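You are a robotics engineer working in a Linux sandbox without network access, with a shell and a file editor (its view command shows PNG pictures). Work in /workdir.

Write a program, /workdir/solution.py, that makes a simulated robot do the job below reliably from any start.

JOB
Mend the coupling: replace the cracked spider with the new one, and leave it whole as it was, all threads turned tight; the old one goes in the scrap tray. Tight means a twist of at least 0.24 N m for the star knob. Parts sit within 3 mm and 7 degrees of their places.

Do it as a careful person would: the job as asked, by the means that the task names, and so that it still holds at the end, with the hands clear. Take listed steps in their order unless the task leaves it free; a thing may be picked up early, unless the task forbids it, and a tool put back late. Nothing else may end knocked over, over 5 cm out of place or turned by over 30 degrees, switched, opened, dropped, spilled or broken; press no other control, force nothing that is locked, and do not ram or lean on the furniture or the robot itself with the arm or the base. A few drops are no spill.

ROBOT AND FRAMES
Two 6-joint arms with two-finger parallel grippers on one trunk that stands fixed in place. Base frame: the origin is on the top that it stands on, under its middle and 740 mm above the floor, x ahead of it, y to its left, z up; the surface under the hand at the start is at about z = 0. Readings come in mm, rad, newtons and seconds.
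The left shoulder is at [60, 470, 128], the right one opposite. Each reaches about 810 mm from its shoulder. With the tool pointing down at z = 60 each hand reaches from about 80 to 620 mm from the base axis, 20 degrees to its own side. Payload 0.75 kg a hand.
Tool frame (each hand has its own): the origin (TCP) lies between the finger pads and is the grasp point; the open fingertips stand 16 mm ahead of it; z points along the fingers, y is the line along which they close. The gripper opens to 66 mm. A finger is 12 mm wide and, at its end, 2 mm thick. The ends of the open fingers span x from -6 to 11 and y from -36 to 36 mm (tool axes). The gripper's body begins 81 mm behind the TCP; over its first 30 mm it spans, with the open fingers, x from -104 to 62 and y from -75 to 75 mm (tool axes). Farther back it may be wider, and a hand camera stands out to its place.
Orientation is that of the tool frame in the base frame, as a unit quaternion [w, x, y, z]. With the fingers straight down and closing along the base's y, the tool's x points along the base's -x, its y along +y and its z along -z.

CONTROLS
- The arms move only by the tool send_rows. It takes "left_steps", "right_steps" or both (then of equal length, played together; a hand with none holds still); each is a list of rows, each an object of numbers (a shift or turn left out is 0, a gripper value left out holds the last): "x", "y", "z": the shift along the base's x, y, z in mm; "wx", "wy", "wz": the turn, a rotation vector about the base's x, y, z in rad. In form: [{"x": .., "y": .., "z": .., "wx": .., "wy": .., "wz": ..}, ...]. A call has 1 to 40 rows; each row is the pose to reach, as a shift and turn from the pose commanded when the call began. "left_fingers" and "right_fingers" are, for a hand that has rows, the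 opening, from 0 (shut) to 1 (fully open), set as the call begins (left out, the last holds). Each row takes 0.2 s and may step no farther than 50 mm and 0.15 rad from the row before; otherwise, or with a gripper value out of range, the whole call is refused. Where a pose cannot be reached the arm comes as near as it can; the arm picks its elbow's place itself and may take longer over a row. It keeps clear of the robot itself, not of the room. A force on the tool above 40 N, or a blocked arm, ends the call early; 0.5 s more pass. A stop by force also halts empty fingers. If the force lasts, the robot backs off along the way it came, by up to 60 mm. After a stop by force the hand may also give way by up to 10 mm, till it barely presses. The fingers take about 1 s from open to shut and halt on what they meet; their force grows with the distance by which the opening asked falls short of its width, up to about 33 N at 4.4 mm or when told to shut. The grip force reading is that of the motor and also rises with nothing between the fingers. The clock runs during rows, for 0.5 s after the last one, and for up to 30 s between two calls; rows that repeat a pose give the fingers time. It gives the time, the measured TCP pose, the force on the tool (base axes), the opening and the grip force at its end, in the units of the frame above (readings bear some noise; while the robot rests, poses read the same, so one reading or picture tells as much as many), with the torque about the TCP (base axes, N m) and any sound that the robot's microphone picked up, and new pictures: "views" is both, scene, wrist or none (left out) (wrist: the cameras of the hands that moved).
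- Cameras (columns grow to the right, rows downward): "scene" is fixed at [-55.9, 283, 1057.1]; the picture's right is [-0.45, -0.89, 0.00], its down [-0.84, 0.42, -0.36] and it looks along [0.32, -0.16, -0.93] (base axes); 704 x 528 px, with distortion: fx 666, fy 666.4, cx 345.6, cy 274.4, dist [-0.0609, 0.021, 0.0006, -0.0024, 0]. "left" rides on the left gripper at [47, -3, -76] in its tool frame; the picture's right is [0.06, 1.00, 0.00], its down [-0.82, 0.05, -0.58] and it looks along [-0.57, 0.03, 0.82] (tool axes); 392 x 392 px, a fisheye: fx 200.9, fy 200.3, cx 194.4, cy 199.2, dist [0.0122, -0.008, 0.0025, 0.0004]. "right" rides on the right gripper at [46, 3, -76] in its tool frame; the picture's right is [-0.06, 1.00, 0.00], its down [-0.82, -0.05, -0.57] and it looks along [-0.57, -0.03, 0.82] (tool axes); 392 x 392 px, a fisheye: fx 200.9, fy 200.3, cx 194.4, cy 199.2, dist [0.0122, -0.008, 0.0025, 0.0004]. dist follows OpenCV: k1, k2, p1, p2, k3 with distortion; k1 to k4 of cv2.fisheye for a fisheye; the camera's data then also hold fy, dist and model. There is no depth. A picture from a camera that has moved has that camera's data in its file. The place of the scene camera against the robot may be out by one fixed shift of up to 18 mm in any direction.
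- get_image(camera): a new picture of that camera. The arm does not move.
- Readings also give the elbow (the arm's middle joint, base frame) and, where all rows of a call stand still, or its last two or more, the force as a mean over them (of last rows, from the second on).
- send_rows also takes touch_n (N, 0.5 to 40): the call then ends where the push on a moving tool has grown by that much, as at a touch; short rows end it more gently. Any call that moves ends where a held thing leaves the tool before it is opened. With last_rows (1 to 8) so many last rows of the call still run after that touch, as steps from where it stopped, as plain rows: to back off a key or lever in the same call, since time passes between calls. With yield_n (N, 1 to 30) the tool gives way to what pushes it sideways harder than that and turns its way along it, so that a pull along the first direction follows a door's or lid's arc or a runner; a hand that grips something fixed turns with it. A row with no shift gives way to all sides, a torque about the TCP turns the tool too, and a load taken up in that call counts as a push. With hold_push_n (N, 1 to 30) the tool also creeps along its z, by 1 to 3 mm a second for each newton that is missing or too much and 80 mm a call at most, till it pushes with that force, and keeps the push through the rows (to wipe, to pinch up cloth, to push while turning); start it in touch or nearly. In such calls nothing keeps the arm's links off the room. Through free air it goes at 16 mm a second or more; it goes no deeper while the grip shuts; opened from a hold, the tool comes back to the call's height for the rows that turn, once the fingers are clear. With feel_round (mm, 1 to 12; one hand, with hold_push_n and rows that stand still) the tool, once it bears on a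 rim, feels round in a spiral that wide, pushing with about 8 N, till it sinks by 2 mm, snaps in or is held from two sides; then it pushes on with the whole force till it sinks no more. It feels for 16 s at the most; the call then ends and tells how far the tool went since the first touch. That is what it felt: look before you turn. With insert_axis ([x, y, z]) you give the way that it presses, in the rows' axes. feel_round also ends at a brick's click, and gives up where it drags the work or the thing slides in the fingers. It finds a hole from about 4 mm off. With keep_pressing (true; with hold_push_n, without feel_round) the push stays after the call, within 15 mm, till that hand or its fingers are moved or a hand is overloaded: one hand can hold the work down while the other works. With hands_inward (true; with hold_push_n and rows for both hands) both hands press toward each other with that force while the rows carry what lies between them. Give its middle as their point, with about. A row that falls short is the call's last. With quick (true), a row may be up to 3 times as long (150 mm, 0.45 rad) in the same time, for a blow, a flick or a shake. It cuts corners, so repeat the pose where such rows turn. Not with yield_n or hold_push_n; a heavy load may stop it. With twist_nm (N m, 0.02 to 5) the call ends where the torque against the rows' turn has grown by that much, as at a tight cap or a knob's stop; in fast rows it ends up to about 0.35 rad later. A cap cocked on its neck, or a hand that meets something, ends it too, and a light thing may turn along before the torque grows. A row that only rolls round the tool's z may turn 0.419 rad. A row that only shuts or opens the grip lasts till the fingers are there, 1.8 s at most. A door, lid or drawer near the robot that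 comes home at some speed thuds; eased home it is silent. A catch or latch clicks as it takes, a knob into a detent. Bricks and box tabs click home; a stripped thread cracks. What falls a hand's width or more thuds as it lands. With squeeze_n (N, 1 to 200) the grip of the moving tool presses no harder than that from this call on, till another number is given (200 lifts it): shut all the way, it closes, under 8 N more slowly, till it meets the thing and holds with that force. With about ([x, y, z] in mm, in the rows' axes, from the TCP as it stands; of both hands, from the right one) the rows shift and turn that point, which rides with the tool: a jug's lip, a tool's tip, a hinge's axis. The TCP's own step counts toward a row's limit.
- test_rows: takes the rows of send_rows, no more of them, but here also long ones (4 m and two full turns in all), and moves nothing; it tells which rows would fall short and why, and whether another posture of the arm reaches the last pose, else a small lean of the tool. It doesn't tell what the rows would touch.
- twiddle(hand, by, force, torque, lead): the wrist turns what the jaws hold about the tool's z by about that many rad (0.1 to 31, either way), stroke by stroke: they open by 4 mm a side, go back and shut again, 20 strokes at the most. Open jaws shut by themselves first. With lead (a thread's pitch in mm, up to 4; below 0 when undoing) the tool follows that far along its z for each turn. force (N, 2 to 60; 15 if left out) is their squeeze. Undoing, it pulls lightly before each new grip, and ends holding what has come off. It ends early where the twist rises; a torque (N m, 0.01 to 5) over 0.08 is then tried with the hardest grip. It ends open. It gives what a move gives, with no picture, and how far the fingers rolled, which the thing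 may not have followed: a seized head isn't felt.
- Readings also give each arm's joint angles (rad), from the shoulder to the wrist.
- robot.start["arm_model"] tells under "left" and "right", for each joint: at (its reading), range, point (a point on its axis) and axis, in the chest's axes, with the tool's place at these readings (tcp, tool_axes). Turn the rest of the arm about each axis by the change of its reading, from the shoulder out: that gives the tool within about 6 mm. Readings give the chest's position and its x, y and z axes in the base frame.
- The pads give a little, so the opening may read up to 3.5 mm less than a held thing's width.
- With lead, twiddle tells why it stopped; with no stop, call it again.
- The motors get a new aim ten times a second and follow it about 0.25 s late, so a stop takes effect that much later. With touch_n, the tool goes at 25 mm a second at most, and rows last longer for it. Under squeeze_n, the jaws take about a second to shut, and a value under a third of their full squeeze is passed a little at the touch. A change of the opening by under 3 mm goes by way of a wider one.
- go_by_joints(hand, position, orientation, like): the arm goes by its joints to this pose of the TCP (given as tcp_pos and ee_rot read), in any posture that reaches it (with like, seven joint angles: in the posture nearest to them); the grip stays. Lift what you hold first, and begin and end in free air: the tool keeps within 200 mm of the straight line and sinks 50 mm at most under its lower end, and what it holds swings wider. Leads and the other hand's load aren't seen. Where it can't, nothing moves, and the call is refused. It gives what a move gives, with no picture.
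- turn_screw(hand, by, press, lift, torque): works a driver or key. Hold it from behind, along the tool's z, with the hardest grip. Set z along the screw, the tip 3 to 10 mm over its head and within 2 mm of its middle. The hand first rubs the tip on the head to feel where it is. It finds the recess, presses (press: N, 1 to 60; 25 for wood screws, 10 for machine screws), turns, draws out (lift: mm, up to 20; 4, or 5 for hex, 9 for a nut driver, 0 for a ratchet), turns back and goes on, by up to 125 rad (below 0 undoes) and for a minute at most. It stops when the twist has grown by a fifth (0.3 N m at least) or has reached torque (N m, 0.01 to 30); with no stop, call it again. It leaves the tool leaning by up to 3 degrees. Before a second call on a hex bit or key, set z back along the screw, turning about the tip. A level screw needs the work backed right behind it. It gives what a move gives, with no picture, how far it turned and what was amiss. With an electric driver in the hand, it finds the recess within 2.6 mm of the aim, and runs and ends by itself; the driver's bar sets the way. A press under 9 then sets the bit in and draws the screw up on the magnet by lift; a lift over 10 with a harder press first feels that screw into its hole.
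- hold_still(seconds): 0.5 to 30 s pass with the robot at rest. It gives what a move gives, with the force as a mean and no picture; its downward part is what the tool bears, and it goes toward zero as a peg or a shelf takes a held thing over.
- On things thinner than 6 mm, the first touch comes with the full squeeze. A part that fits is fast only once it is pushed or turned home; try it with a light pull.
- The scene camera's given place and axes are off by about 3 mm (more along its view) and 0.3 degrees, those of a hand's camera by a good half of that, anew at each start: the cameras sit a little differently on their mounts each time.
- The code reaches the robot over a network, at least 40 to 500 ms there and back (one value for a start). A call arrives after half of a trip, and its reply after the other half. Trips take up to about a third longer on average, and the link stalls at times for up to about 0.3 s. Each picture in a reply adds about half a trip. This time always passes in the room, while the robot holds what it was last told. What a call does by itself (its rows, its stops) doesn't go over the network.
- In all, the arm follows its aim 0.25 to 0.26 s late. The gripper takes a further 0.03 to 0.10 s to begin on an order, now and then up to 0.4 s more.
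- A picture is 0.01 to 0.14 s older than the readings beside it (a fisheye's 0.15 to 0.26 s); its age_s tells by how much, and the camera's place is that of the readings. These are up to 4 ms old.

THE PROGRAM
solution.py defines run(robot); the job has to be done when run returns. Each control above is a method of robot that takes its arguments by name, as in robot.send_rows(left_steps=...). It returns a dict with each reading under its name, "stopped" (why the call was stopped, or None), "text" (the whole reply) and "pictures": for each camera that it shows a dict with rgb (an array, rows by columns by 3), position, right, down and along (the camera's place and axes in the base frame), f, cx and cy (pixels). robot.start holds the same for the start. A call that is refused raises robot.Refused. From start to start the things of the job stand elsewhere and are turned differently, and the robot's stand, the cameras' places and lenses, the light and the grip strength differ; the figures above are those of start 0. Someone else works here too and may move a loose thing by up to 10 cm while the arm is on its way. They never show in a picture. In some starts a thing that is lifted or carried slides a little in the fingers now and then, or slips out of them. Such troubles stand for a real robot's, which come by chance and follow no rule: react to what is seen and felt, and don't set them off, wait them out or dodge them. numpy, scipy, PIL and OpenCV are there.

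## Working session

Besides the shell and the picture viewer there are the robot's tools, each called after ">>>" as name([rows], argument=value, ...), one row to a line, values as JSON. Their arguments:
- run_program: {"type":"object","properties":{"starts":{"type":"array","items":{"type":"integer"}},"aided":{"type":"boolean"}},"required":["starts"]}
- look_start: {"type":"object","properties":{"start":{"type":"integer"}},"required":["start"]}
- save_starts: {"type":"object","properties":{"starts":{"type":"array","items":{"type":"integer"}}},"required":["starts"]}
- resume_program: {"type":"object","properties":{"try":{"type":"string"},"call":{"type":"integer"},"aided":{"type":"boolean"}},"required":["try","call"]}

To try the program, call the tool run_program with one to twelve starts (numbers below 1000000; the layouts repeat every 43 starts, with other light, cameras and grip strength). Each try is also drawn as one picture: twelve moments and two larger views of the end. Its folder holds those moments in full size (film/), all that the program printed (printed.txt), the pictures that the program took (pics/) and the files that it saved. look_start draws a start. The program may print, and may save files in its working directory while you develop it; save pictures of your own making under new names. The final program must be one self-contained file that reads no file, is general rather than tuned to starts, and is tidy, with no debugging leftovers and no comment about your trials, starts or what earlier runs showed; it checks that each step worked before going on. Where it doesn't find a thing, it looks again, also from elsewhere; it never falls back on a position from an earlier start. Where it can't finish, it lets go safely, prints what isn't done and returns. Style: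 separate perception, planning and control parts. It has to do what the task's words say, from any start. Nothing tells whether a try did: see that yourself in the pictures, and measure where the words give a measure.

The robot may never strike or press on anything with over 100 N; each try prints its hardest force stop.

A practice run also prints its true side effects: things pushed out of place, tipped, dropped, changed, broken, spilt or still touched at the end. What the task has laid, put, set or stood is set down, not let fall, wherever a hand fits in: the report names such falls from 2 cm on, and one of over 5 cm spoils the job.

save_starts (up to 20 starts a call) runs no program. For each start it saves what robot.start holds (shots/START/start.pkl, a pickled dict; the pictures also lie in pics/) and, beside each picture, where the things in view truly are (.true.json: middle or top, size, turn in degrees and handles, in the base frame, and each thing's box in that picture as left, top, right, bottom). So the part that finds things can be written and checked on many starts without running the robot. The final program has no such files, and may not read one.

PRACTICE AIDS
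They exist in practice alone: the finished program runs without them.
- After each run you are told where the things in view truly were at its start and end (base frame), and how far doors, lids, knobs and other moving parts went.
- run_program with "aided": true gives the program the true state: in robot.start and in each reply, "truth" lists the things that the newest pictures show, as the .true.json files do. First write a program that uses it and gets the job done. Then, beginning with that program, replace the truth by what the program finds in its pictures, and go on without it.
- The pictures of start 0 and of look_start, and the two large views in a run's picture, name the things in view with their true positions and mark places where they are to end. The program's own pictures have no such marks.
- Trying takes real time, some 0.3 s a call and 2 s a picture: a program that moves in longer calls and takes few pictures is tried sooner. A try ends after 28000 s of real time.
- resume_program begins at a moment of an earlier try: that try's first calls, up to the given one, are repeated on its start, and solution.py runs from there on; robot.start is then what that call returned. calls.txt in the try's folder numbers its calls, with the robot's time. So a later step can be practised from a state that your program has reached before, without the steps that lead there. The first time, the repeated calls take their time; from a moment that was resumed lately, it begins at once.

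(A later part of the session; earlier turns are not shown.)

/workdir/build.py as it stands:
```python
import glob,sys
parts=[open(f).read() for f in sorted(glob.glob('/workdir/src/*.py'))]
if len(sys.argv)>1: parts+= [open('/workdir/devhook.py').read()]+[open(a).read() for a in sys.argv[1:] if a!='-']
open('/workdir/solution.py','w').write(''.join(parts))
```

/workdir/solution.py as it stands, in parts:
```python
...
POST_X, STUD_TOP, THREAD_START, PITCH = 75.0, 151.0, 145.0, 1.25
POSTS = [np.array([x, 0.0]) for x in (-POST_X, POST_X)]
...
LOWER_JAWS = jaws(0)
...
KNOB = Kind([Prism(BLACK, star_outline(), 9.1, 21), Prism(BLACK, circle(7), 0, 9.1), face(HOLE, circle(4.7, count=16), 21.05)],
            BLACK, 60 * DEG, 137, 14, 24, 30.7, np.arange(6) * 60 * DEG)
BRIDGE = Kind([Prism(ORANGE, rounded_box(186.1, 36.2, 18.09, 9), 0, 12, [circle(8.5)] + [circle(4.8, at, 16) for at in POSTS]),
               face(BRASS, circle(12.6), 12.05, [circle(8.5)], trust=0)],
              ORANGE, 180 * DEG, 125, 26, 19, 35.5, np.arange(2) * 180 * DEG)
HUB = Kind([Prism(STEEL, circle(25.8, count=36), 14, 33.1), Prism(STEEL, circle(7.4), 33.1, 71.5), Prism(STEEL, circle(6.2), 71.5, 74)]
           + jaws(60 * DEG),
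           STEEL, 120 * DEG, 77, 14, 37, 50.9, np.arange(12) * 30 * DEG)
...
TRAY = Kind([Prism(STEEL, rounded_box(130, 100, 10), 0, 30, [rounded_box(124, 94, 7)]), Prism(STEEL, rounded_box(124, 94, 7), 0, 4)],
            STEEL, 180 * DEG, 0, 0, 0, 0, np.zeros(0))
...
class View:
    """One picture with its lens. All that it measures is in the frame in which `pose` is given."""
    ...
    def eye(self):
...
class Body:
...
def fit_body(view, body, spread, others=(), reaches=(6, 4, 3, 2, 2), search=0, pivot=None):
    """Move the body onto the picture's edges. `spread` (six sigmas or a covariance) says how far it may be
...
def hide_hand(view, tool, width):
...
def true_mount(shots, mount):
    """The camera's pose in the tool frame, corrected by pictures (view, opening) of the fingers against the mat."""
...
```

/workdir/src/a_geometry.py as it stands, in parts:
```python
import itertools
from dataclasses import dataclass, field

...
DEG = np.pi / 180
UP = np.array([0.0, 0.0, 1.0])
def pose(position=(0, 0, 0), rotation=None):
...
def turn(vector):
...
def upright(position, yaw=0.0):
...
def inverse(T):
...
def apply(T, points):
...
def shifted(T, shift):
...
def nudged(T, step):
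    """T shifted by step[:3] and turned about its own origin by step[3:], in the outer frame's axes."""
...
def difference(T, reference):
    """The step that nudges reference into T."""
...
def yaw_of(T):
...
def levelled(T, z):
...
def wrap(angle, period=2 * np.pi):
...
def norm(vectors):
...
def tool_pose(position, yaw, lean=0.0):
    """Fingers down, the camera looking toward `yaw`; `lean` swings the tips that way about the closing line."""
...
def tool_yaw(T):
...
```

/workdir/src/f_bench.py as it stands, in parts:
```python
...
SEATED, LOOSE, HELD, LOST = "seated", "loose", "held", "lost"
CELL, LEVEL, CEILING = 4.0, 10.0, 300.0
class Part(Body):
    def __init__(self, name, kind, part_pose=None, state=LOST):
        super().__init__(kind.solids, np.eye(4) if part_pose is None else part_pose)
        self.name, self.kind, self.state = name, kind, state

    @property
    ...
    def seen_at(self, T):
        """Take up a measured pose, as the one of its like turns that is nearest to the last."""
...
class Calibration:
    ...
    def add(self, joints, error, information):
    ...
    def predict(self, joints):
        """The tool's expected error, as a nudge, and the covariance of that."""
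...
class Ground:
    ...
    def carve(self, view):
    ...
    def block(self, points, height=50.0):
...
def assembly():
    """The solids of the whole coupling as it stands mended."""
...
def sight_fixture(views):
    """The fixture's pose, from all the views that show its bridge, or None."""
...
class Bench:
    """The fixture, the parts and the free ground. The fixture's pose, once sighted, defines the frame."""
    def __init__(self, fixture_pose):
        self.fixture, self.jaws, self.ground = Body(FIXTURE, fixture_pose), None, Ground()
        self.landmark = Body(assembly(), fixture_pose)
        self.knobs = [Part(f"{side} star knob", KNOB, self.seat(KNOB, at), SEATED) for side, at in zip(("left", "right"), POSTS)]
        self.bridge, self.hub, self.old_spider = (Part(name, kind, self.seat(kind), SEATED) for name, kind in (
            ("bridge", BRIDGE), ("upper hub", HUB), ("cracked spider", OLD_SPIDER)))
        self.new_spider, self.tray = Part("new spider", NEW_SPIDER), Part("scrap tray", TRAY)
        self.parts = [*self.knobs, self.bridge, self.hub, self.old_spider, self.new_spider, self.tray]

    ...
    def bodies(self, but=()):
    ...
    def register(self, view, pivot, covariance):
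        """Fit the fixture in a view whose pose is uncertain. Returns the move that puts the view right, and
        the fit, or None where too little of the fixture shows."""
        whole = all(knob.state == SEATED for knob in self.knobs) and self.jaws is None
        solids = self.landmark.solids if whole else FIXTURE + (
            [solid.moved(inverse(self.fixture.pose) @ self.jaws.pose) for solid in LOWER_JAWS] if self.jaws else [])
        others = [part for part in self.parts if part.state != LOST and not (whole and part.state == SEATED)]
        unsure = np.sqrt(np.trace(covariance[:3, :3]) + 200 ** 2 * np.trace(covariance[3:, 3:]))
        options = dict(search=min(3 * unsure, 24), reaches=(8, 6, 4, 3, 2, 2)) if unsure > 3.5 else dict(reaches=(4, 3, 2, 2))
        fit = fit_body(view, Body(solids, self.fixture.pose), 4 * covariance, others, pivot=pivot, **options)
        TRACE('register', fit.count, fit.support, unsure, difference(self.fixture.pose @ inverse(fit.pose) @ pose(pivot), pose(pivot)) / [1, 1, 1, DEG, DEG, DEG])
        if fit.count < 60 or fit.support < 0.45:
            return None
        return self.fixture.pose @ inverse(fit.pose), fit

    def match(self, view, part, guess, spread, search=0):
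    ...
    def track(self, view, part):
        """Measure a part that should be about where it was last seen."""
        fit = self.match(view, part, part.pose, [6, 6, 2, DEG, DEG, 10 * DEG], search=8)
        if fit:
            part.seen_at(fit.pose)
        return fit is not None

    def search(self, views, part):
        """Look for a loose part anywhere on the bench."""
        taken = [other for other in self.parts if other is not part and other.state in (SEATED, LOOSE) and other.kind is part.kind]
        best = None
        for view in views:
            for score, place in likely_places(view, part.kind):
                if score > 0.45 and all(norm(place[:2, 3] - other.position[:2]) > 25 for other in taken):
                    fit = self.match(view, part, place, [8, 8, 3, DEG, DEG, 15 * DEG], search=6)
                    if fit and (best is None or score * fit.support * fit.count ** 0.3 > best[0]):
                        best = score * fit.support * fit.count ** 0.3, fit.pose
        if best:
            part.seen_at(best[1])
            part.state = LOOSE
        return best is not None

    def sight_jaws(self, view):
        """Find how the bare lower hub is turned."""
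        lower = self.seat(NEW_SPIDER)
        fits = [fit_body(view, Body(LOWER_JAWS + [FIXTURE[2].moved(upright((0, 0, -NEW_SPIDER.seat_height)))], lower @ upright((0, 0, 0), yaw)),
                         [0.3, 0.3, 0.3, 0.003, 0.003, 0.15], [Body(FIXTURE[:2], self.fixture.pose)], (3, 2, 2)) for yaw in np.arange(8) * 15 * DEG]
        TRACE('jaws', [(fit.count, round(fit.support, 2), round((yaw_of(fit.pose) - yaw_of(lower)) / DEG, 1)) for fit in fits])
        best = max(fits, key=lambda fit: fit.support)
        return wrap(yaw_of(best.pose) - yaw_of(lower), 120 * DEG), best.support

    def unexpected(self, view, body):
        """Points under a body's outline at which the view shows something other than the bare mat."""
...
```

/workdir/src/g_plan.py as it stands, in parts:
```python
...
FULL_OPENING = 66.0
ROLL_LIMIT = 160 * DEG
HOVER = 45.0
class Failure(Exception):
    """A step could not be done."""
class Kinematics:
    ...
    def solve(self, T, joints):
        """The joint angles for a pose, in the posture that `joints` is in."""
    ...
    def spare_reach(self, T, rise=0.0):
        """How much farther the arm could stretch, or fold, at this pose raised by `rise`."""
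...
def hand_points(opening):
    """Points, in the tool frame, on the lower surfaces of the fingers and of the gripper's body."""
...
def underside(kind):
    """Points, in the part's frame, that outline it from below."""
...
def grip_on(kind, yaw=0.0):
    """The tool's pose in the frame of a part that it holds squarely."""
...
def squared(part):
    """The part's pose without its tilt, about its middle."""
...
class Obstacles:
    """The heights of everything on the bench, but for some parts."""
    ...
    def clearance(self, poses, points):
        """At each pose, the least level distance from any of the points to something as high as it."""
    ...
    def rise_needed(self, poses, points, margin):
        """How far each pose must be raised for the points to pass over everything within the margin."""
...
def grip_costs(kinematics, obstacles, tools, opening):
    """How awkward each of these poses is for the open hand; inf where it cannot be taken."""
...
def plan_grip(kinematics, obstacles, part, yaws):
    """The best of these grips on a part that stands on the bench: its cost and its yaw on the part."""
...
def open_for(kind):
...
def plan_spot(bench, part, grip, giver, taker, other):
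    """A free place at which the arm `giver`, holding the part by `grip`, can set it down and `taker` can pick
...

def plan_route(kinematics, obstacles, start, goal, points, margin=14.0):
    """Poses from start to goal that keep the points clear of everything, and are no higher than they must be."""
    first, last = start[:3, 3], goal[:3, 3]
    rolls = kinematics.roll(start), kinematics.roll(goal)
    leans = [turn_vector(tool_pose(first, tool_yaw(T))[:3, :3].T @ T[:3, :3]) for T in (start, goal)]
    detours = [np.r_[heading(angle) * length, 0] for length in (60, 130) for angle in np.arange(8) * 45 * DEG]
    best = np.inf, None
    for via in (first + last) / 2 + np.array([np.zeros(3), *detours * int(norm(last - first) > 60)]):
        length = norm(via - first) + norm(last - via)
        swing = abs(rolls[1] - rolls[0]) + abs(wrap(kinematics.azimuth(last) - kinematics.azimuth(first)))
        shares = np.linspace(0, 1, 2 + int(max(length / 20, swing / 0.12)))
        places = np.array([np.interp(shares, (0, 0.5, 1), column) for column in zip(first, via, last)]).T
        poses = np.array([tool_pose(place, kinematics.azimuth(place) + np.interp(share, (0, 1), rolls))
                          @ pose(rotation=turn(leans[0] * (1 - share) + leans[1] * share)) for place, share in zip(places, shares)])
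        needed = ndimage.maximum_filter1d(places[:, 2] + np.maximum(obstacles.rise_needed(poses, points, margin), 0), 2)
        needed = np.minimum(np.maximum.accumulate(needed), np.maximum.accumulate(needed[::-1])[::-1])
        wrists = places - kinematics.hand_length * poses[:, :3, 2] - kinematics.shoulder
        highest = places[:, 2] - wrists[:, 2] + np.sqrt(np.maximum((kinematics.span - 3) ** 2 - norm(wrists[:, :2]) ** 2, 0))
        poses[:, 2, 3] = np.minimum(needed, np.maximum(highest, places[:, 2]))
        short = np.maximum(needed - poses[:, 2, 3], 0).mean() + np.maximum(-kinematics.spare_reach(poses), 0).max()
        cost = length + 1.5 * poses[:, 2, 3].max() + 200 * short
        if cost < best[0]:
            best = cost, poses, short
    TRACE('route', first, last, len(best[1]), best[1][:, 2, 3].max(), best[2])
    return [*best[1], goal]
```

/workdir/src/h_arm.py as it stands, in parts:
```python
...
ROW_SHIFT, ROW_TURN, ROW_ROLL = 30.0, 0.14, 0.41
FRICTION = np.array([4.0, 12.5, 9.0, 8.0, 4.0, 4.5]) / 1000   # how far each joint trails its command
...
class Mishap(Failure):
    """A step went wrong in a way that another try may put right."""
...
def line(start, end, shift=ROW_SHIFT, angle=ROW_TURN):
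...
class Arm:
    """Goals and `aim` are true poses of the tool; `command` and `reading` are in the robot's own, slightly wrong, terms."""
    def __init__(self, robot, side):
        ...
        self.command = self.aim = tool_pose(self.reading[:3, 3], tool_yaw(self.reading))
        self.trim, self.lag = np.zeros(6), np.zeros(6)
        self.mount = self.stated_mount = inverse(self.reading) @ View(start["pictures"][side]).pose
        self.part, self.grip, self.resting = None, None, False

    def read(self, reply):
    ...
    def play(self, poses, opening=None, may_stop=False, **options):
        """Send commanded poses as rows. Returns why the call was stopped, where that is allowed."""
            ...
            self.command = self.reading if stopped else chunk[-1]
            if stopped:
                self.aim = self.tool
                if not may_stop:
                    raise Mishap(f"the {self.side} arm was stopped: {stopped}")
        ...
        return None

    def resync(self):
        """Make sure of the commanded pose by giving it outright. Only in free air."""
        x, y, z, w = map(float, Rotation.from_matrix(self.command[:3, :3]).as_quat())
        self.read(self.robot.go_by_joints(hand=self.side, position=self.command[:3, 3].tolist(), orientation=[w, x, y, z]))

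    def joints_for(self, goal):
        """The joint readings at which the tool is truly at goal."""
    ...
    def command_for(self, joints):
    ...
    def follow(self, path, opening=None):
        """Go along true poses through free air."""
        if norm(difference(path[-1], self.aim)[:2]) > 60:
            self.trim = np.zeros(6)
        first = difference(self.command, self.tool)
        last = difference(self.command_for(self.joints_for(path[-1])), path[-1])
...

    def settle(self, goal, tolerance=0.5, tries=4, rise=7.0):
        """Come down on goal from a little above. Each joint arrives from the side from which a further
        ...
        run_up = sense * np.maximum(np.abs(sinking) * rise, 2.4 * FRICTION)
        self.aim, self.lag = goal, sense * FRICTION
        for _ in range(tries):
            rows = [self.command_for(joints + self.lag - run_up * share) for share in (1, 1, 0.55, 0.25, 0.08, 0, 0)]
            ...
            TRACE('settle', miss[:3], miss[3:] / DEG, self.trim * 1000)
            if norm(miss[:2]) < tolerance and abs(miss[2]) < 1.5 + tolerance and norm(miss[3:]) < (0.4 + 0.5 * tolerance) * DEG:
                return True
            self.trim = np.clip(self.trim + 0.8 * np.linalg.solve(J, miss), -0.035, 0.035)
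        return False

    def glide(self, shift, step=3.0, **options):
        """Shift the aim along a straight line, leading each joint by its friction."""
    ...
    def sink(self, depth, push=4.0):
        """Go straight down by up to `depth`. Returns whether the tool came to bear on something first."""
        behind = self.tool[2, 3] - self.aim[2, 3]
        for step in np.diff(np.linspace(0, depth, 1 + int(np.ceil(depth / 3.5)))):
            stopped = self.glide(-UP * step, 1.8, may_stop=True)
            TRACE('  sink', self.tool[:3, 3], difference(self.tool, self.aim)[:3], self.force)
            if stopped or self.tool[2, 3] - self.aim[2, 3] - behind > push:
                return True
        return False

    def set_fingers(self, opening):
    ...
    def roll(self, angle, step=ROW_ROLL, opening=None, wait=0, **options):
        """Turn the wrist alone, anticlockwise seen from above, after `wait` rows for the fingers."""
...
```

View /workdir/v/a.png

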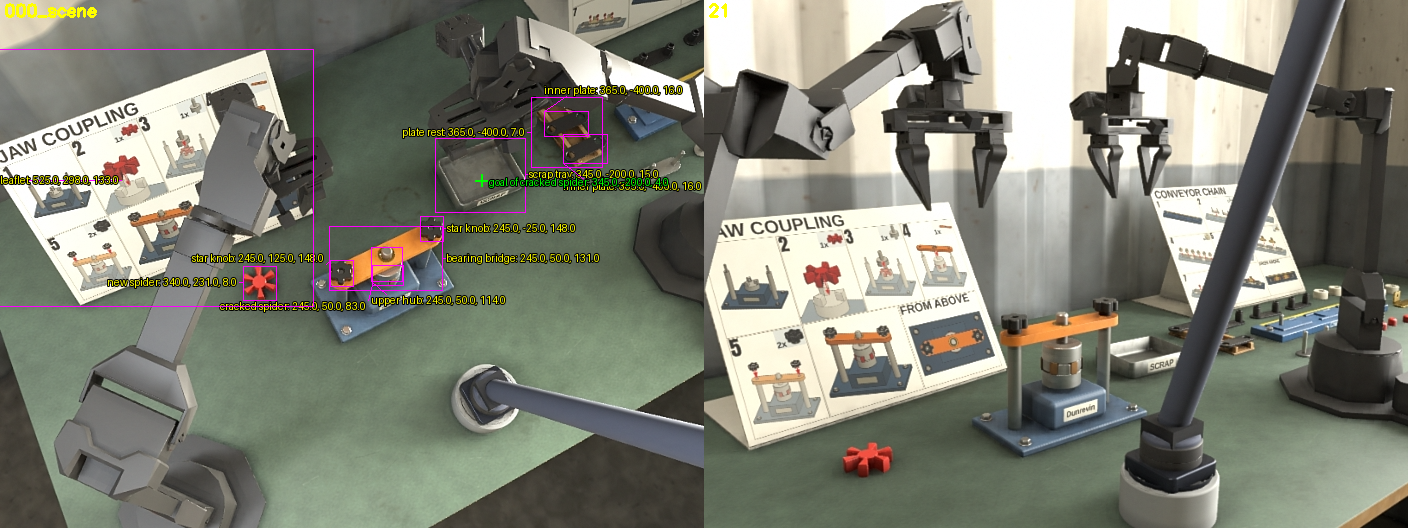

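```bash
cd /workdir && python3 - <<'E'
import re
def sub(f,a,b):
    s=open(f).read(); assert s.count(a)==1,(f,a,s.count(a)); open(f,'w').write(s.replace(a,b))
f='src/h_arm.py'
sub(f,'''        self.trim, self.lag = np.zeros(6), np.zeros(6)
''','''        self.trim, self.trimmings, self.lag, self.unsure = np.zeros(6), 0, np.zeros(6), False
''')
sub(f,'''            if stopped:
                self.aim = self.tool
''','''            if stopped:
                self.aim, self.unsure = self.tool, True
''')
sub(f,'''orientation=[w, x, y, z]))
''','''orientation=[w, x, y, z]))
        self.unsure = False
''')
sub(f,'''            self.trim = np.zeros(6)
        first''','''            self.trim, self.trimmings = np.zeros(6), 0
        first''')
sub(f,'''        self.aim, self.lag = goal, sense * FRICTION
''','''        self.aim, self.lag, self.trimmings = goal, sense * FRICTION, min(self.trimmings, 1)
''')
sub(f,'''            if norm(miss[:2]) < tolerance and abs(miss[2]) < 1.5 + tolerance and norm(miss[3:]) < (0.4 + 0.5 * tolerance) * DEG:
                return True
            self.trim = np.clip(self.trim + 0.8 * np.linalg.solve(J, miss), -0.035, 0.035)
''','''            self.trimmings += 1
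            self.trim = np.clip(self.trim + np.linalg.solve(J, miss) * max(0.9 / self.trimmings, 0.3), -0.035, 0.035)
            if norm(miss[:2]) < tolerance and abs(miss[2]) < 1.5 + tolerance and norm(miss[3:]) < (0.4 + 0.5 * tolerance) * DEG:
                return True
''')
sub(f,'''        behind = self.tool[2, 3] - self.aim[2, 3]
        for step in np.diff(np.linspace(0, depth, 1 + int(np.ceil(depth / 3.5)))):
            stopped = self.glide(-UP * step, 1.8, may_stop=True)
            TRACE('  sink', self.tool[:3, 3], difference(self.tool, self.aim)[:3], self.force)
            if stopped or self.tool[2, 3] - self.aim[2, 3] - behind > push:
                return True
        return False
''','''        behind, free = self.tool[2, 3] - self.aim[2, 3], self.force[2]
        for step in np.diff(np.linspace(0, depth, 1 + int(np.ceil(depth / 3.0)))):
            stopped = self.glide(-UP * step, 1.6, may_stop=True)
            TRACE('  sink', self.tool[:3, 3], difference(self.tool, self.aim)[:3], self.force)
            if stopped or self.tool[2, 3] - self.aim[2, 3] - behind > push or self.force[2] - free > 3 * push:
                return True
        return False

    def ease(self, shift=(0, 0, 0)):
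        """Stop driving the joints: command the pose that the tool is in, or one just beside it."""
        self.aim, self.lag = shifted(self.tool, shift), np.zeros(6)
        self.play(line(self.command, self.command_for(self.joints_for(self.aim))))

    def rise(self, height, step=6.0):
        """Go straight up from where the tool is, as far as the arm reaches."""
        self.aim = self.tool
        within = [h for h in np.linspace(1, height, 12) if self.kinematics.spare_reach(self.aim, h) > 2]
        self.glide(UP * max(within, default=1.0), step)
''')
f='src/f_bench.py'
sub(f,'''        self.name, self.kind, self.state = name, kind, state
''','''        self.name, self.kind, self.state, self.strayed = name, kind, state, False
''')
sub(f,'''        self.landmark = Body(assembly(), fixture_pose)
''','''        self.landmark, self.whole = Body(assembly(), fixture_pose), True
''')
sub(f,'''        whole = all(knob.state == SEATED for knob in self.knobs) and self.jaws is None
''','''        whole = self.whole
''')
sub(f,'''        fit = self.match(view, part, part.pose, [6, 6, 2, DEG, DEG, 10 * DEG], search=8)
''','''        twist = 0.5 * DEG if part.kind is HUB and not part.strayed else 10 * DEG
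        fit = self.match(view, part, part.pose, [6, 6, 2, DEG, DEG, twist], search=8)
''')
sub(f,'''            part.state = LOOSE
        return best''','''            part.state, part.strayed = LOOSE, True
        return best''')
sub(f,'''        """Find how the bare lower hub is turned."""''','''        """Find how the bare lower hub is turned, and with that how the upper one was."""''')
sub(f,'''        return wrap(yaw_of(best.pose) - yaw_of(lower), 120 * DEG), best.support
''','''        if best.support < 0.6:
            return False
        found = yaw_of(best.pose) - yaw_of(lower)
        square = found - wrap(found, 60 * DEG)
        self.jaws = Body(LOWER_JAWS, lower @ upright((0, 0, 0), wrap(square if abs(found - square) < 3 * DEG else found, 120 * DEG)))
        if not self.hub.strayed:
            self.hub.pose = self.hub.pose @ upright((0, 0, 0), wrap(square, 120 * DEG))
        return True
''')
f='src/g_plan.py'
sub(f,'''def plan_route(''','''def plan_drop(bench, part, grip, kinematics):
    """A place in the tray at which this arm can set the part down, or None."""
    obstacles = Obstacles(bench, [part])
    poses = levelled(bench.tray.pose, LEVEL) @ np.array([upright((x, y, 0), yaw) for x in (-16, -8, 0, 8, 16) for y in (-6, 0, 6)
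                                                         for yaw in np.arange(36) * 10 * DEG])
    room = obstacles.clearance(poses, underside(part.kind))
    cost = grip_costs(kinematics, obstacles, poses @ inverse(grip), FULL_OPENING) + 8 * np.exp(-room / 8)
    cost += norm(poses[:, :2, 3] - bench.tray.position[:2]) / 100
    TRACE('drop', cost.min(), poses[cost.argmin(), :2, 3], room[cost.argmin()])
    return levelled(poses[cost.argmin()], TRAY.solids[1].z1) if np.isfinite(cost.min()) else None


def plan_route(''')
E
cat > src/i_job.py <<'E'


# ======================================================================================
# Control, part 2: looking, picking up, setting down and fitting.
# ======================================================================================

REST = (230.0, 440.0, 290.0)
LOOKOUTS = [((200, 300, 280), 0), ((170, 170, 260), -40), ((230, 170, 250), -95), ((170, 190, 260), 80)]


def mirrored(arm, position, yaw=0.0):
    """A pose given for the left arm, on this arm's side."""
    sign = np.sign(arm.kinematics.shoulder[1])
    return tool_pose(np.multiply(position, (1, sign, 1)), sign * yaw * DEG)


def hand_view(arm, shot):
    view = View(shot.picture)
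    tool = nudged(shot.reading, arm.calibration.predict(shot.joints)[0])
    view.pose = tool @ arm.mount
    hide_hand(view, tool, shot.width)
    return view


class Worker:
    def __init__(self, robot):
        self.robot, self.bench = robot, None
        self.arms = [Arm(robot, side) for side in ("left", "right")]

    def other(self, arm):
        return self.arms[arm is self.arms[0]]

    def holder(self, part):
        return next((arm for arm in self.arms if arm.part is part), None)

    # ---- looking ----

    def survey(self):
        """Look over the bench with all cameras, and find the fixture, the new spider and the tray."""
        for arm in self.arms:
            arm.follow([mirrored(arm, REST)], FULL_OPENING)
        shots = []
        for arm in self.arms:
            arm.resync()
            own = []
            for position, yaw in LOOKOUTS:
                arm.follow([mirrored(arm, position, yaw)])
                own.append(arm.shot())
            arm.follow([mirrored(arm, REST)])
            arm.resting = True
            arm.mount, quality = true_mount([(View(shot.picture), shot.width) for shot in own], arm.stated_mount)
            TRACE('mount', quality, (arm.mount - arm.stated_mount)[:3, 3])
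            shots += [(arm, shot) for shot in own]
        fixture = sight_fixture([hand_view(arm, shot) for arm, shot in shots])
        if fixture is None:
            raise Failure("the coupling was not found")
        TRACE('F', fixture[:3, 3], yaw_of(fixture) / DEG)
        self.bench = Bench(fixture)
        for arm, shot in shots:
            self.learn(arm, shot)
        views = [hand_view(arm, shot) for arm, shot in shots] + self.overview()
        for view in views:
            self.bench.ground.carve(view)
        for part in (self.bench.new_spider, self.bench.tray):
            if not self.bench.search(views, part):
                self.hunt(part)
        self.bench.whole = False

    def overview(self):
        """The scene camera's view, if the fixture shows well enough in it to put its pose right."""
        view = View(self.robot.get_image(camera="scene")["pictures"]["scene"])
        found = self.bench.register(view, self.bench.fixture.pose[:3, 3], np.diag(np.square([8, 8, 8, 0.003, 0.003, 0.015])))
        if found:
            view.pose = found[0] @ view.pose
        return [view] if found else []

    def learn(self, arm, shot):
        """Calibrate the arm on what this shot shows of the fixture."""
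        error, covariance = arm.calibration.predict(shot.joints)
        tool = nudged(shot.reading, error)
        if arm.part:
            arm.part.pose = tool @ arm.grip
        found = self.bench.register(hand_view(arm, shot), tool[:3, 3], covariance)
        if found:
            arm.calibration.add(shot.joints, difference(found[0] @ tool, shot.reading), found[1].information)

    def look(self, arm, fresh_grip=False):
        """Take a picture, and learn from it where the hand is and how it holds its part."""
        shot = arm.shot()
        self.feel_grip(arm)
        self.learn(arm, shot)
        view = hand_view(arm, shot)
        self.bench.ground.carve(view)
        if arm.part:
            self.check_grip(arm, view, fresh_grip)
        return view

    def feel_grip(self, arm):
        part = arm.part
        if part and abs(arm.width - part.kind.grip_width) > 7:
            part.pose, part.state, arm.part = arm.tool @ arm.grip, LOST, None
            raise Mishap(f"the {part.name} is no longer in the fingers")

    def check_grip(self, arm, view, fresh):
        part, tool = arm.part, arm.tool
        part.pose = tool @ arm.grip
        axes = linalg.block_diag(tool[:3, :3], tool[:3, :3])
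        firm, loose = (fit_body(view, part, axes @ np.diag(np.square(spread)) @ axes.T, self.bench.bodies([part]), pivot=tool[:3, 3], **options)
                       for spread, options in (([0.15, 0.15, 0.15, 0.004, 0.004, 0.004], dict(reaches=(3, 2, 2))),
                                               ([2.5, 0.4, 2.5, 0.02, 0.08, 0.03], dict(search=9))))
        fit = loose if loose.count > firm.count * (1.0 if fresh else 1.15) else firm
        part.pose, arm.grip = fit.pose, inverse(tool) @ fit.pose
        TRACE('grip', part.name, firm.count, loose.count, fit.support, arm.grip[:3, 3], arm.grip[:2, 2] / DEG, tool_yaw(inverse(arm.grip)) / DEG, arm.width)

    def hunt(self, part):
        """Find a part that is not where it was, from as many sides as it takes."""
        TRACE('HUNT', part.name)
        part.state = LOST
        for arm in sorted(self.arms, key=lambda arm: arm.resting):
            if not arm.resting and self.bench.search([self.look(arm)], part):
                return
            for position, yaw in LOOKOUTS:
                self.travel(arm, mirrored(arm, position, yaw))
                if self.bench.search([self.look(arm)], part):
                    return
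        raise Failure(f"the {part.name} was not found")

    def sight(self, arm, part):
        """Measure a part from where the hand is now. Returns how far it is from where it was thought to be."""
        before, view = part.pose, self.look(arm)
        if not self.bench.track(view, part) and part.state == LOOSE and not self.bench.search([view], part):
            part.state = LOST
            raise Mishap(f"the {part.name} is not where it was")
        return norm(part.position - before[:3, 3]) + part.kind.radius * abs(wrap(yaw_of(part.pose) - yaw_of(before)))

    # ---- moving ----

    def travel(self, arm, goal, opening=None):
        if not self.other(arm).resting:
            self.rest(self.other(arm))
        self.route(arm, goal, opening)

    def route(self, arm, goal, opening=None):
        points = hand_points(max(arm.width, opening or 0))
        if arm.part:
            points = np.vstack([points, apply(arm.grip, underside(arm.part.kind))])
        arm.follow(plan_route(arm.kinematics, Obstacles(self.bench), arm.tool, goal, points), opening)
        if arm.unsure:
            arm.resync()

    def rest(self, arm):
        self.route(arm, mirrored(arm, REST))
        arm.resting = True

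    def draw_back(self):
        """After a mishap: take stock of the grip, and raise the working hand out of whatever it is in."""
        for arm in (arm for arm in self.arms if not arm.resting):
            arm.play([arm.command] * 4)
            with contextlib.suppress(Mishap):
                self.feel_grip(arm)
            if arm.part is None:
                arm.set_fingers(np.clip(arm.width + 16, 46, FULL_OPENING))
            points = np.vstack([hand_points(arm.width)] + ([apply(arm.grip, underside(arm.part.kind))] if arm.part else []))
            height = Obstacles(self.bench).rise_needed(arm.tool, points, 10.0)
            if height > 0:
                arm.rise(min(height + 5, HOVER))

    def nearest_arm(self, position):
        return max(self.arms, key=lambda arm: arm.kinematics.spare_reach(tool_pose(position, 0)))

    # ---- handling ----

    def reach_for(self, arm, part, yaw):
        """Bring the open fingers round a part, following it by eye."""
        kind = part.kind

        def grip(rise=0.0):
            return shifted(squared(part) @ grip_on(kind, yaw), UP * rise)

        def watch(limit):
            if self.sight(arm, part) > limit:
                raise Mishap(f"the {part.name} has been moved")

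        self.travel(arm, grip(HOVER), open_for(kind))
        watch(15)
        arm.settle(grip(kind.solids[0].z1 - kind.grip_height + 22), 1.5, 3)
        watch(8)
        for _ in range(3):
            arm.settle(grip(), 0.7)
            watch(8)
            miss = difference(grip(), arm.tool)
            TRACE('at grip', miss[:3], miss[3:] / DEG)
            if norm(miss[:2]) < 1.0 and abs(miss[2]) < 2.5:
                break

    def clasp(self, arm, part):
        grip = inverse(arm.tool) @ part.pose
        arm.play([arm.command] * 5, 0)
        TRACE('clasp', part.name, arm.width, arm.force)
        if abs(arm.width - part.kind.grip_width) > 4:
            raise Mishap(f"the fingers did not close rightly on the {part.name}")
        grip[1, 3] -= apply(grip, UP * (part.kind.grip_height - 14))[1]
        arm.grip = grip

    def lift(self, arm, part, height):
        arm.part, part.state = part, HELD
        arm.rise(height, 3.0)
        TRACE('lifted', part.name, difference(arm.tool, arm.aim)[:3], arm.force)
        self.look(arm, fresh_grip=True)

    def pick_up(self, arm, part, yaw):
        height = part.kind.entry + 10 if part.state == SEATED else 20
        self.reach_for(arm, part, yaw)
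        self.clasp(arm, part)
        self.lift(arm, part, height)

    def let_go(self, arm, part, state):
        """Open the fingers, draw them off the part, and look at it."""
        arm.ease()
        part.pose, part.state, arm.part = arm.tool @ arm.grip, state, None
        arm.play([arm.command] * 3, min(part.kind.grip_width + 15, FULL_OPENING))
        arm.rise(HOVER)

    def lower(self, arm, place):
        """Stand the held part at the place below it, and see that it stands there."""
        part = arm.part
        arm.settle(shifted(place @ inverse(arm.grip), UP * 7), 2.5, 2)
        if not arm.sink(18, 3.0) or (arm.tool @ arm.grip)[2, 3] > place[2, 3] + 9:
            raise Mishap(f"the {part.name} did not come to rest where it should")
        self.let_go(arm, part, LOOSE)
        part.pose = levelled(part.pose, place[2, 3])
        self.sight(arm, part)

    def park(self, arm, taker=None):
        """Set the held part down on the bench, where the hand `taker` can pick it up again."""
        part = arm.part
        place = plan_spot(self.bench, part, arm.grip, arm.kinematics, (taker or arm).kinematics, self.other(arm).kinematics)
        if place is None:
            raise Failure(f"there is no free place for the {part.name}")
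        self.travel(arm, shifted(place @ inverse(arm.grip), UP * HOVER))
        odd = self.bench.unexpected(self.look(arm), Part(part.name, part.kind, place))
        if len(odd):
            self.bench.ground.block(odd)
            raise Mishap(f"the place for the {part.name} is not free")
        self.lower(arm, place)

    def fetch(self, arm, part, yaws):
        """Get a loose part into this hand by one of these grips, with the other arm's help if it lies too far."""
        helper = self.other(arm)
        for _ in range(4):
            if part.state == LOST:
                self.hunt(part)
            if arm.part is part:
                return
            if helper.part is not part:
                obstacles = Obstacles(self.bench, [part])
                cost, yaw = plan_grip(arm.kinematics, obstacles, part, yaws)
                helper_cost, helper_yaw = plan_grip(helper.kinematics, obstacles, part, part.kind.grip_yaws)
                TRACE('fetch', part.name, cost, helper_cost)
                if not np.isfinite(min(cost, helper_cost)):
                    raise Failure(f"neither hand can get at the {part.name}")
                if cost < helper_cost + 3:
                    return self.pick_up(arm, part, yaw)
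                self.pick_up(helper, part, helper_yaw)
            self.park(helper, arm)
        raise Failure(f"the {part.name} could not be brought within reach")

    def offer(self, arm, seat, yaw):
        """Line the held part up over its seat, the tool turned near to `yaw`, and lower it.
        Returns how far above the seat it came to bear."""
        part, kind = arm.part, arm.part.kind

        def goal(rise):
            extra = wrap(tool_yaw(seat @ inverse(arm.grip)) - yaw)
            return shifted(seat @ upright((0, 0, 0), wrap(extra, kind.symmetry) - extra) @ inverse(arm.grip), UP * rise)

        self.travel(arm, goal(kind.entry + 22))
        self.look(arm)
        for _ in range(3):
            arm.settle(goal(kind.entry + 4), 0.45, 6)
            self.look(arm)
            miss = difference(goal(kind.entry + 4), arm.tool)
            TRACE('over seat', miss[:3], miss[3:] / DEG)
            if norm(miss[:2]) < 0.6 and norm(miss[3:]) < 0.8 * DEG:
                break
        arm.aim = goal(kind.entry + 4)
        arm.sink(kind.entry + 14)
        gap = (arm.tool @ arm.grip)[2, 3] - seat[2, 3]
        TRACE('offered', part.name, gap)
        return gap
E
cat > src/j_steps.py <<'E'


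# ======================================================================================
# Control, part 3: the steps of the repair. Each can be tried again, and then goes on with what is left of it.
# ======================================================================================

STROKE = 300 * DEG    # five lobes of a knob
SNUG, TIGHT = 0.15, 0.45


class Repair(Worker):
    def steps(self):
        bench = self.bench
        yield from ((f"take off the {knob.name}", partial(self.take_off_knob, knob)) for knob in bench.knobs)
        yield from ((f"take off the {part.name}", partial(self.take_off, part)) for part in (bench.bridge, bench.hub))
        yield "put the cracked spider in the scrap tray", partial(self.scrap, bench.old_spider)
        yield "find the jaws of the lower hub", self.find_jaws
        yield from ((f"fit the {part.name}", partial(self.fit, part)) for part in (bench.new_spider, bench.hub, bench.bridge))
        yield from ((f"screw the {knob.name} tight", partial(self.screw_on, knob, at)) for knob, at in zip(bench.knobs, POSTS))
        yield "move the hands clear", self.stand_clear

    def at_axis(self):
        """The arm for all work at the coupling's axis, and its tool's yaw there: the fingers then keep well away from the posts."""
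        fixture = self.bench.fixture.pose
        arm = self.nearest_arm(self.bench.seat(BRIDGE)[:3, 3])
        azimuth = arm.kinematics.azimuth(fixture[:3, 3])
        return arm, azimuth + wrap(yaw_of(fixture) - azimuth, np.pi)

    def put_by(self, part):
        if part.state == HELD:
            self.park(self.holder(part))
        if part.state == LOST:
            self.hunt(part)

    # ---- taking apart ----

    def take_off_knob(self, knob):
        if knob.state == SEATED:
            self.unscrew(self.nearest_arm(knob.position + UP * 60), knob)
        self.put_by(knob)

    def reach_for_knob(self, arm, knob, sense):
        """Get round the knob with as much of the wrist's turn ahead, in this sense, as its lobes allow."""
        back = arm.kinematics.azimuth(knob.position) - sense * (ROLL_LIMIT - 32 * DEG) - yaw_of(knob.pose)
        self.reach_for(arm, knob, back - wrap(back, KNOB.symmetry))
        self.clasp(arm, knob)

    def turn_knob(self, arm, knob, sense, step=ROW_ROLL, **options):
        """One stroke, to the end of the wrist's turn."""
        before = arm.joints[-1]
        arm.ease(UP * sense * 0.5)
        stopped = arm.roll(sense * ROLL_LIMIT - arm.kinematics.roll(arm.tool), step, **options)
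        travel = sense * PITCH * abs(arm.joints[-1] - before) / (2 * np.pi)
        knob.pose = upright(knob.position + UP * travel, tool_yaw(arm.tool))
        TRACE('stroke', knob.position[2], arm.tool[:3, 3], arm.twist, arm.force, arm.joints[-1])
        return stopped

    def grip_anew(self, arm, knob, sense):
        arm.roll(-sense * STROKE, opening=KNOB.grip_width + 15, wait=2)
        goal = upright(knob.position, tool_yaw(arm.tool)) @ grip_on(KNOB)
        miss = difference(goal, arm.tool)
        TRACE('back', miss[:3])
        if norm(miss[:2]) > 1.5 or abs(miss[2]) > 2.5:
            arm.settle(goal, 1.2, 3)
        self.clasp(arm, knob)

    def unscrew(self, arm, knob):
        self.reach_for_knob(arm, knob, 1)
        for _ in range(14):
            self.turn_knob(arm, knob, 1)
            if knob.position[2] > THREAD_START:
                height = arm.tool[2, 3]
                arm.rise(7, 3.5)
                TRACE('pull', arm.tool[2, 3] - height, arm.force)
                if arm.tool[2, 3] > height + 3:
                    return self.lift(arm, knob, 14)
                arm.ease()
            self.grip_anew(arm, knob, 1)
        raise Failure(f"the {knob.name} does not come off")

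    def lift_out(self, part):
        arm, yaw = self.at_axis()
        self.pick_up(arm, part, yaw - yaw_of(self.bench.fixture.pose))

    def take_off(self, part):
        if part.state == SEATED:
            self.lift_out(part)
        self.put_by(part)

    def scrap(self, part):
        tray = self.bench.tray
        if part.state == SEATED:
            arm, yaw = self.at_axis()
            self.travel(arm, tool_pose(part.position + UP * 90, yaw))
            fit = self.bench.match(self.look(arm), part, part.pose, [1.5, 1.5, 5, 0.15, 0.15, 0.1], 6)
            if fit:
                part.seen_at(fit.pose)
            self.lift_out(part)
        if tray.state == LOST:
            self.hunt(tray)
        arm = self.holder(part)
        if arm is None or plan_drop(self.bench, part, arm.grip, arm.kinematics) is None:
            arm = self.nearest_arm(tray.position)
            self.fetch(arm, part, part.kind.grip_yaws)
        for rise, limit in ((2 * HOVER, 25), (HOVER, 6)):
            place = plan_drop(self.bench, part, arm.grip, arm.kinematics)
            if place is None:
                raise Failure("the scrap tray is out of reach")
            self.travel(arm, shifted(place @ inverse(arm.grip), UP * rise))
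            if self.sight(arm, tray) > limit:
                raise Mishap("the scrap tray has been moved")
        self.lower(arm, place)
        if np.any(np.abs(apply(inverse(tray.pose), part.position)[:2]) > (40, 25)):
            raise Mishap(f"the {part.name} does not lie in the tray")

    # ---- putting together ----

    def find_jaws(self):
        arm, yaw = self.at_axis()
        for height in (75, 55, 95):
            self.travel(arm, tool_pose(self.bench.seat(HUB)[:3, 3] + UP * height, yaw), FULL_OPENING)
            if self.bench.sight_jaws(self.look(arm)):
                return
        raise Failure("the lower hub's jaws do not show")

    def fit(self, part):
        (arm, yaw), seat = self.at_axis(), self.bench.seat(part.kind)
        self.fetch(arm, part, yaw - yaw_of(seat) + np.arange(0, 2 * np.pi - 0.1, part.kind.symmetry))
        if self.offer(arm, seat, yaw) > 2.5:
            raise Mishap(f"the {part.name} did not go home")
        self.let_go(arm, part, SEATED)
        part.pose = seat @ upright((0, 0, 0), 0)
        off = self.sight(arm, part)
        TRACE('seated', part.name, off, part.position - seat[:3, 3])

    def screw_on(self, knob, at):
        seat = self.bench.seat(KNOB, at)
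        arm = self.nearest_arm(seat[:3, 3] + UP * 60)
        if knob.state == SEATED:
            self.reach_for_knob(arm, knob, -1)
        else:
            self.fetch(arm, knob, KNOB.grip_yaws)
            yaw = arm.kinematics.azimuth(seat[:3, 3]) + ROLL_LIMIT - 10 * DEG
            if self.offer(arm, upright(seat[:3, 3], yaw - tool_yaw(inverse(arm.grip))), yaw) > THREAD_START + 2.5 - seat[2, 3]:
                raise Mishap(f"the {knob.name} did not go onto its stud")
            knob.pose, knob.state, arm.part = upright([*seat[:2, 3], THREAD_START - 0.5], tool_yaw(arm.tool)), SEATED, None
        for _ in range(14):
            near_end = knob.position[2] < seat[2, 3] + 2.0
            if self.turn_knob(arm, knob, -1, 0.15 if near_end else ROW_ROLL, twist_nm=SNUG, may_stop=True) and self.tighten(arm):
                break
            self.grip_anew(arm, knob, -1)
        else:
            raise Mishap(f"the {knob.name} does not get tight")
        arm.play([arm.command] * 3, KNOB.grip_width + 15)
        arm.rise(HOVER)
        self.sight(arm, knob)
        TRACE('seated', knob.name, knob.position - seat[:3, 3])

    def tighten(self, arm):
        """Turn on in small steps till the twist is reached. False if the wrist's turn ends first."""
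        twists = [0.0]
        while np.mean(twists[-2:]) < TIGHT:
            if len(twists) > 40 or arm.kinematics.roll(arm.tool) < -ROLL_LIMIT - 8 * DEG:
                return False
            arm.roll(-0.02)
            twists.append(arm.twist)
        TRACE('tight', np.array(twists), arm.width)
        arm.roll(0.035)
        return True

    def stand_clear(self):
        for arm in sorted(self.arms, key=lambda arm: arm.resting):
            if not arm.resting:
                self.rest(arm)


def attempt(repair, step, tries=8):
    for left in reversed(range(tries)):
        try:
            return step()
        except Mishap as mishap:
            TRACE('MISHAP', mishap)
            if not left:
                raise
            with contextlib.suppress(Mishap):
                repair.draw_back()


def run(robot):
    repair = Repair(robot)
    repair.survey()
    for name, step in repair.steps():
        TRACE('STEP', name, repair.arms[0].reply['clock'], repair.arms[1].reply['clock'])
        attempt(repair, step)
    print("The coupling is mended.")
E
sed -i 's/^import itertools$/import contextlib\nimport itertools/; s/^from dataclasses import dataclass, field$/from dataclasses import dataclass, field\nfrom functools import partial/' src/a_geometry.py
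cat > devhook.py <<'E'

import pickle,time,traceback
np.set_printoptions(precision=2,suppress=True,linewidth=200)
OUT=open('trace.txt','w',buffering=1)
def TRACE(*a): print(f'[{len(LOG)}]',*[round(float(x),2) if isinstance(x,(float,np.floating)) else x for x in a],file=OUT)
LOG=[]; SEEN=set()
class Spy:
    def __init__(s,robot): s.r=robot; s.start=robot.start; s.Refused=robot.Refused; s.f=open('log.pkl','wb'); pickle.dump(robot.start,s.f); s.truth(robot.start)
    def truth(s,r):
        for t in r.get('truth') or []:
            if 'centre' in t and any(w in t['name'] for w in('spider','hub','bridge','knob','tray','leaflet')):
                k=(t['name'],tuple(t['centre']),t['yaw'],t['tilt'])
                if k not in SEEN: SEEN.add(k); TRACE('   TRUTH',*k,t['foot_top_z'])
    def __getattr__(s,n):
        def call(**k):
            r=getattr(s.r,n)(**k); LOG.append(n); pickle.dump((n,k,r),s.f); s.f.flush()
            extra=[l for l in r['text'].split('\n') if not l.startswith(('left_','right_','chest','left j','right j','clock','stops so far','truth'))]
            if r.get('stopped') or any(w in r['text'] for w in('sound','heard','thud','crack:','click')):
                TRACE('EVENT',n,r.get('clock'),' | '.join(extra)[:260])
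            s.truth(r)
            return r
        return call
_run=run
def run(robot):
    try: _run(Spy(robot))
    except Exception:
        TRACE('FAILED',traceback.format_exc()); print(traceback.format_exc()[-150:])
    TRACE('CPU',time.process_time())
E
cat > exp6.py <<'E'
def _run(robot):
    w=Repair(robot); w.survey(); knob=w.bench.knobs[0]; arm=w.nearest_arm(knob.position+UP*60)
    w.reach_for_knob(arm,knob,-1); arm.ease()
    for k in range(90):
        arm.roll(-.02); TRACE('tight',arm.twist,round(arm.joints[-1]/DEG,1),arm.width,arm.reply['text'][-80:].replace('\n','|') if k==0 else '')
        if k%10==0: arm.shot()
        if arm.twist>2: break
    arm.shot()
E
python3 build.py exp6.py && python3 -c "import ast;ast.parse(open('solution.py').read())"
```

```text
(no output)
```

>>> run_program(starts=[21], aided=true)

```text
start 21: the program ran to its end; ended at 159 s after 132 calls; force stops 0; side effects: star knob is still touched; picture: runs/012_start21/film.png
truly, at the start (base frame, mm): new spider middle [275.0, 211.0, 8.0], turned -63.0 degrees; upper hub middle [245.0, -50.0, 114.0], turned -90.0 degrees; bearing bridge middle [245.0, -50.0, 131.0], turned -90.0 degrees; star knob middle [245.0, 25.0, 148.0], turned -90.0 degrees; star knob middle [245.0, -125.0, 148.0], turned -90.0 degrees; cracked spider middle [245.0, -50.0, 83.0], turned -90.0 degrees; scrap tray top [345.0, -300.0, 4.0], turned -94.0 degrees; scrap tray middle [345.0, -300.0, 15.0], turned -94.0 degrees; leaflet middle [518.0, 121.0, 133.0], turned -82.0 degrees; inner plate middle [305.0, -500.0, 16.0], turned -89.0 degrees; inner plate middle [365.0, -500.0, 16.0], turned -92.0 degrees; plate rest middle [365.0, -500.0, 7.0], turned -90.0 degrees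; inner plate middle [425.0, -500.0, 16.0], turned -89.0 degrees
truly, at the end (base frame, mm): new spider middle [275.0, 211.0, 8.0], turned -63.0 degrees; upper hub middle [245.0, -50.0, 114.0], turned -90.0 degrees; bearing bridge middle [245.0, -50.0, 131.0], turned -90.0 degrees; star knob middle [245.0, 25.0, 147.0], turned -140.0 degrees; star knob middle [245.0, -125.0, 148.0], turned -90.0 degrees; cracked spider middle [245.0, -50.0, 83.0], turned -90.0 degrees; inner plate middle [305.0, -500.0, 16.0], turned -89.0 degrees; leaflet middle [518.0, 121.0, 133.0], turned -82.0 degrees; inner plate middle [365.0, -500.0, 16.0], turned -92.0 degrees; plate rest middle [365.0, -500.0, 7.0], turned -90.0 degrees; pin link middle [210.0, -605.0, 23.0], turned -93.0 degrees; scrap tray middle [345.0, -300.0, 15.0], turned -94.0 degrees; inner plate middle [425.0, -500.0, 16.0], turned -89.0 degrees; bush link middle [415.0, -620.0, 14.0], turned -88.0 degrees; pin link middle [210.0, -735.0, 23.0], turned -86.0 degrees
```

```bash
cd /workdir && grep -E "tight|EVENT|TRUTH star|CPU" runs/012_start21/trace.txt | cut -c1-150 | awk '/tight/{printf "%s/%s ",$3,$4; next}{print ""; print}'
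```

```text
[0]    TRUTH star knob (245.0, 25.0, 148.0) -90.0 0 [137.0, 158.0]

[0]    TRUTH star knob (245.0, -125.0, 148.0) -90.0 0 [137.0, 158.0]
0.11/159.5 
[35]    TRUTH star knob (245.0, 25.0, 148.0) -91.0 0 [137.0, 158.0]
0.11/158.4 
[36]    TRUTH star knob (245.0, 25.0, 148.0) -93.0 0 [137.0, 158.0]
0.14/157.0 0.09/156.1 
[38]    TRUTH star knob (245.0, 25.0, 148.0) -94.0 0 [137.0, 158.0]
0.16/155.0 
[39]    TRUTH star knob (245.0, 25.0, 148.0) -95.0 0 [137.0, 158.0]
0.18/154.1 
[40]    TRUTH star knob (245.0, 25.0, 147.0) -97.0 0 [137.0, 158.0]
0.14/152.8 0.18/152.0 
[42]    TRUTH star knob (245.0, 25.0, 147.0) -99.0 0 [137.0, 158.0]
0.18/150.7 0.22/150.0 
[44]    TRUTH star knob (245.0, 25.0, 147.0) -100.0 0 [137.0, 158.0]
0.22/148.8 
[45]    TRUTH star knob (245.0, 25.0, 147.0) -101.0 0 [137.0, 158.0]

[46]    TRUTH star knob (245.0, 25.0, 147.0) -102.0 0 [137.0, 158.0]
0.22/147.6 
[47]    TRUTH star knob (245.0, 25.0, 147.0) -103.0 0 [137.0, 158.0]
0.22/146.6 0.29/145.8 
[49]    TRUTH star knob (245.0, 25.0, 147.0) -105.0 0 [137.0, 158.0]
0.24/144.5 
[50]    TRUTH star knob (245.0, 25.0, 147.0) -106.0 0 [137.0, 158.0]
0.35/143.5 
[51]    TRUTH star knob (245.0, 25.0, 147.0) -107.0 0 [137.0, 158.0]
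0.31/142.4 
[52]    TRUTH star knob (245.0, 25.0, 147.0) -108.0 0 [137.0, 158.0]
0.33/141.4 
[53]    TRUTH star knob (245.0, 25.0, 147.0) -109.0 0 [137.0, 158.0]
0.37/140.6 
[54]    TRUTH star knob (245.0, 25.0, 147.0) -110.0 0 [137.0, 158.0]
0.4/139.3 
[55]    TRUTH star knob (245.0, 25.0, 147.0) -111.0 0 [137.0, 158.0]
0.41/138.4 
[57]    TRUTH star knob (245.0, 25.0, 147.0) -112.0 0 [137.0, 158.0]
0.46/137.5 
[58]    TRUTH star knob (245.0, 25.0, 147.0) -113.0 0 [137.0, 158.0]
0.44/136.2 0.51/135.7 
[60]    TRUTH star knob (245.0, 25.0, 147.0) -115.0 0 [137.0, 158.0]
0.52/134.3 0.52/133.6 
[62]    TRUTH star knob (245.0, 25.0, 147.0) -116.0 0 [137.0, 158.0]
0.53/132.7 
[63]    TRUTH star knob (245.0, 25.0, 147.0) -117.0 0 [137.0, 158.0]
0.54/131.5 
[64]    TRUTH star knob (245.0, 25.0, 147.0) -118.0 0 [137.0, 158.0]
0.62/130.6 
[65]    TRUTH star knob (245.0, 25.0, 147.0) -119.0 0 [137.0, 158.0]
0.61/129.4 
[66]    TRUTH star knob (245.0, 25.0, 147.0) -120.0 0 [137.0, 158.0]
0.6/128.3 
[68]    TRUTH star knob (245.0, 25.0, 147.0) -121.0 0 [137.0, 158.0]
0.63/127.3 0.66/126.4 
[70]    TRUTH star knob (245.0, 25.0, 147.0) -122.0 0 [137.0, 158.0]
0.72/125.2 
[71]    TRUTH star knob (245.0, 25.0, 147.0) -123.0 0 [137.0, 158.0]
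0.71/124.2 0.73/122.8 0.74/122.2 
[74]    TRUTH star knob (245.0, 25.0, 147.0) -124.0 0 [137.0, 158.0]
0.74/121.2 
[75]    TRUTH star knob (245.0, 25.0, 147.0) -125.0 0 [137.0, 158.0]
0.79/119.8 
[76]    TRUTH star knob (245.0, 25.0, 147.0) -126.0 0 [137.0, 158.0]
0.79/119.2 0.83/118.0 
[78]    TRUTH star knob (245.0, 25.0, 147.0) -127.0 0 [137.0, 158.0]
0.79/117.0 
[80]    TRUTH star knob (245.0, 25.0, 147.0) -128.0 0 [137.0, 158.0]
0.86/115.8 0.85/115.0 
[82]    TRUTH star knob (245.0, 25.0, 147.0) -129.0 0 [137.0, 158.0]
0.87/113.8 0.94/112.6 
[84]    TRUTH star knob (245.0, 25.0, 147.0) -130.0 0 [137.0, 158.0]
0.9/111.6 0.9/110.5 
[86]    TRUTH star knob (245.0, 25.0, 147.0) -131.0 0 [137.0, 158.0]
0.91/109.5 0.98/108.6 
[88]    TRUTH star knob (245.0, 25.0, 147.0) -132.0 0 [137.0, 158.0]
0.97/107.5 0.99/106.1 
[91]    TRUTH star knob (245.0, 25.0, 147.0) -133.0 0 [137.0, 158.0]
0.95/105.2 0.97/104.1 
[93]    TRUTH star knob (245.0, 25.0, 147.0) -134.0 0 [137.0, 158.0]
1.0/103.0 0.98/101.6 0.88/100.5 
[96]    TRUTH star knob (245.0, 25.0, 147.0) -135.0 0 [137.0, 158.0]
0.9/99.3 0.76/97.1 0.74/96.0 
[99]    TRUTH star knob (245.0, 25.0, 147.0) -136.0 0 [137.0, 158.0]
0.7/94.5 0.7/93.2 0.67/92.0 0.62/90.8 
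[104]    TRUTH star knob (245.0, 25.0, 147.0) -137.0 0 [137.0, 158.0]
0.53/88.9 0.67/88.6 0.77/88.1 0.89/87.6 
[108]    TRUTH star knob (245.0, 25.0, 147.0) -138.0 0 [137.0, 158.0]
0.92/87.0 0.12/81.3 0.19/80.1 0.27/79.4 0.21/77.5 0.35/77.5 0.54/77.5 0.64/77.3 0.74/76.6 0.74/75.3 
[119]    TRUTH star knob (245.0, 25.0, 147.0) -139.0 0 [137.0, 158.0]
0.76/74.5 0.7/73.0 0.73/72.0 0.69/70.7 0.68/69.7 0.48/67.1 
[126]    TRUTH star knob (245.0, 25.0, 147.0) -140.0 0 [137.0, 158.0]
0.59/66.7 0.73/66.0 0.8/65.4 0.53/62.5 0.6/62.1 0.47/60.1 
[132] CPU 8.38
```

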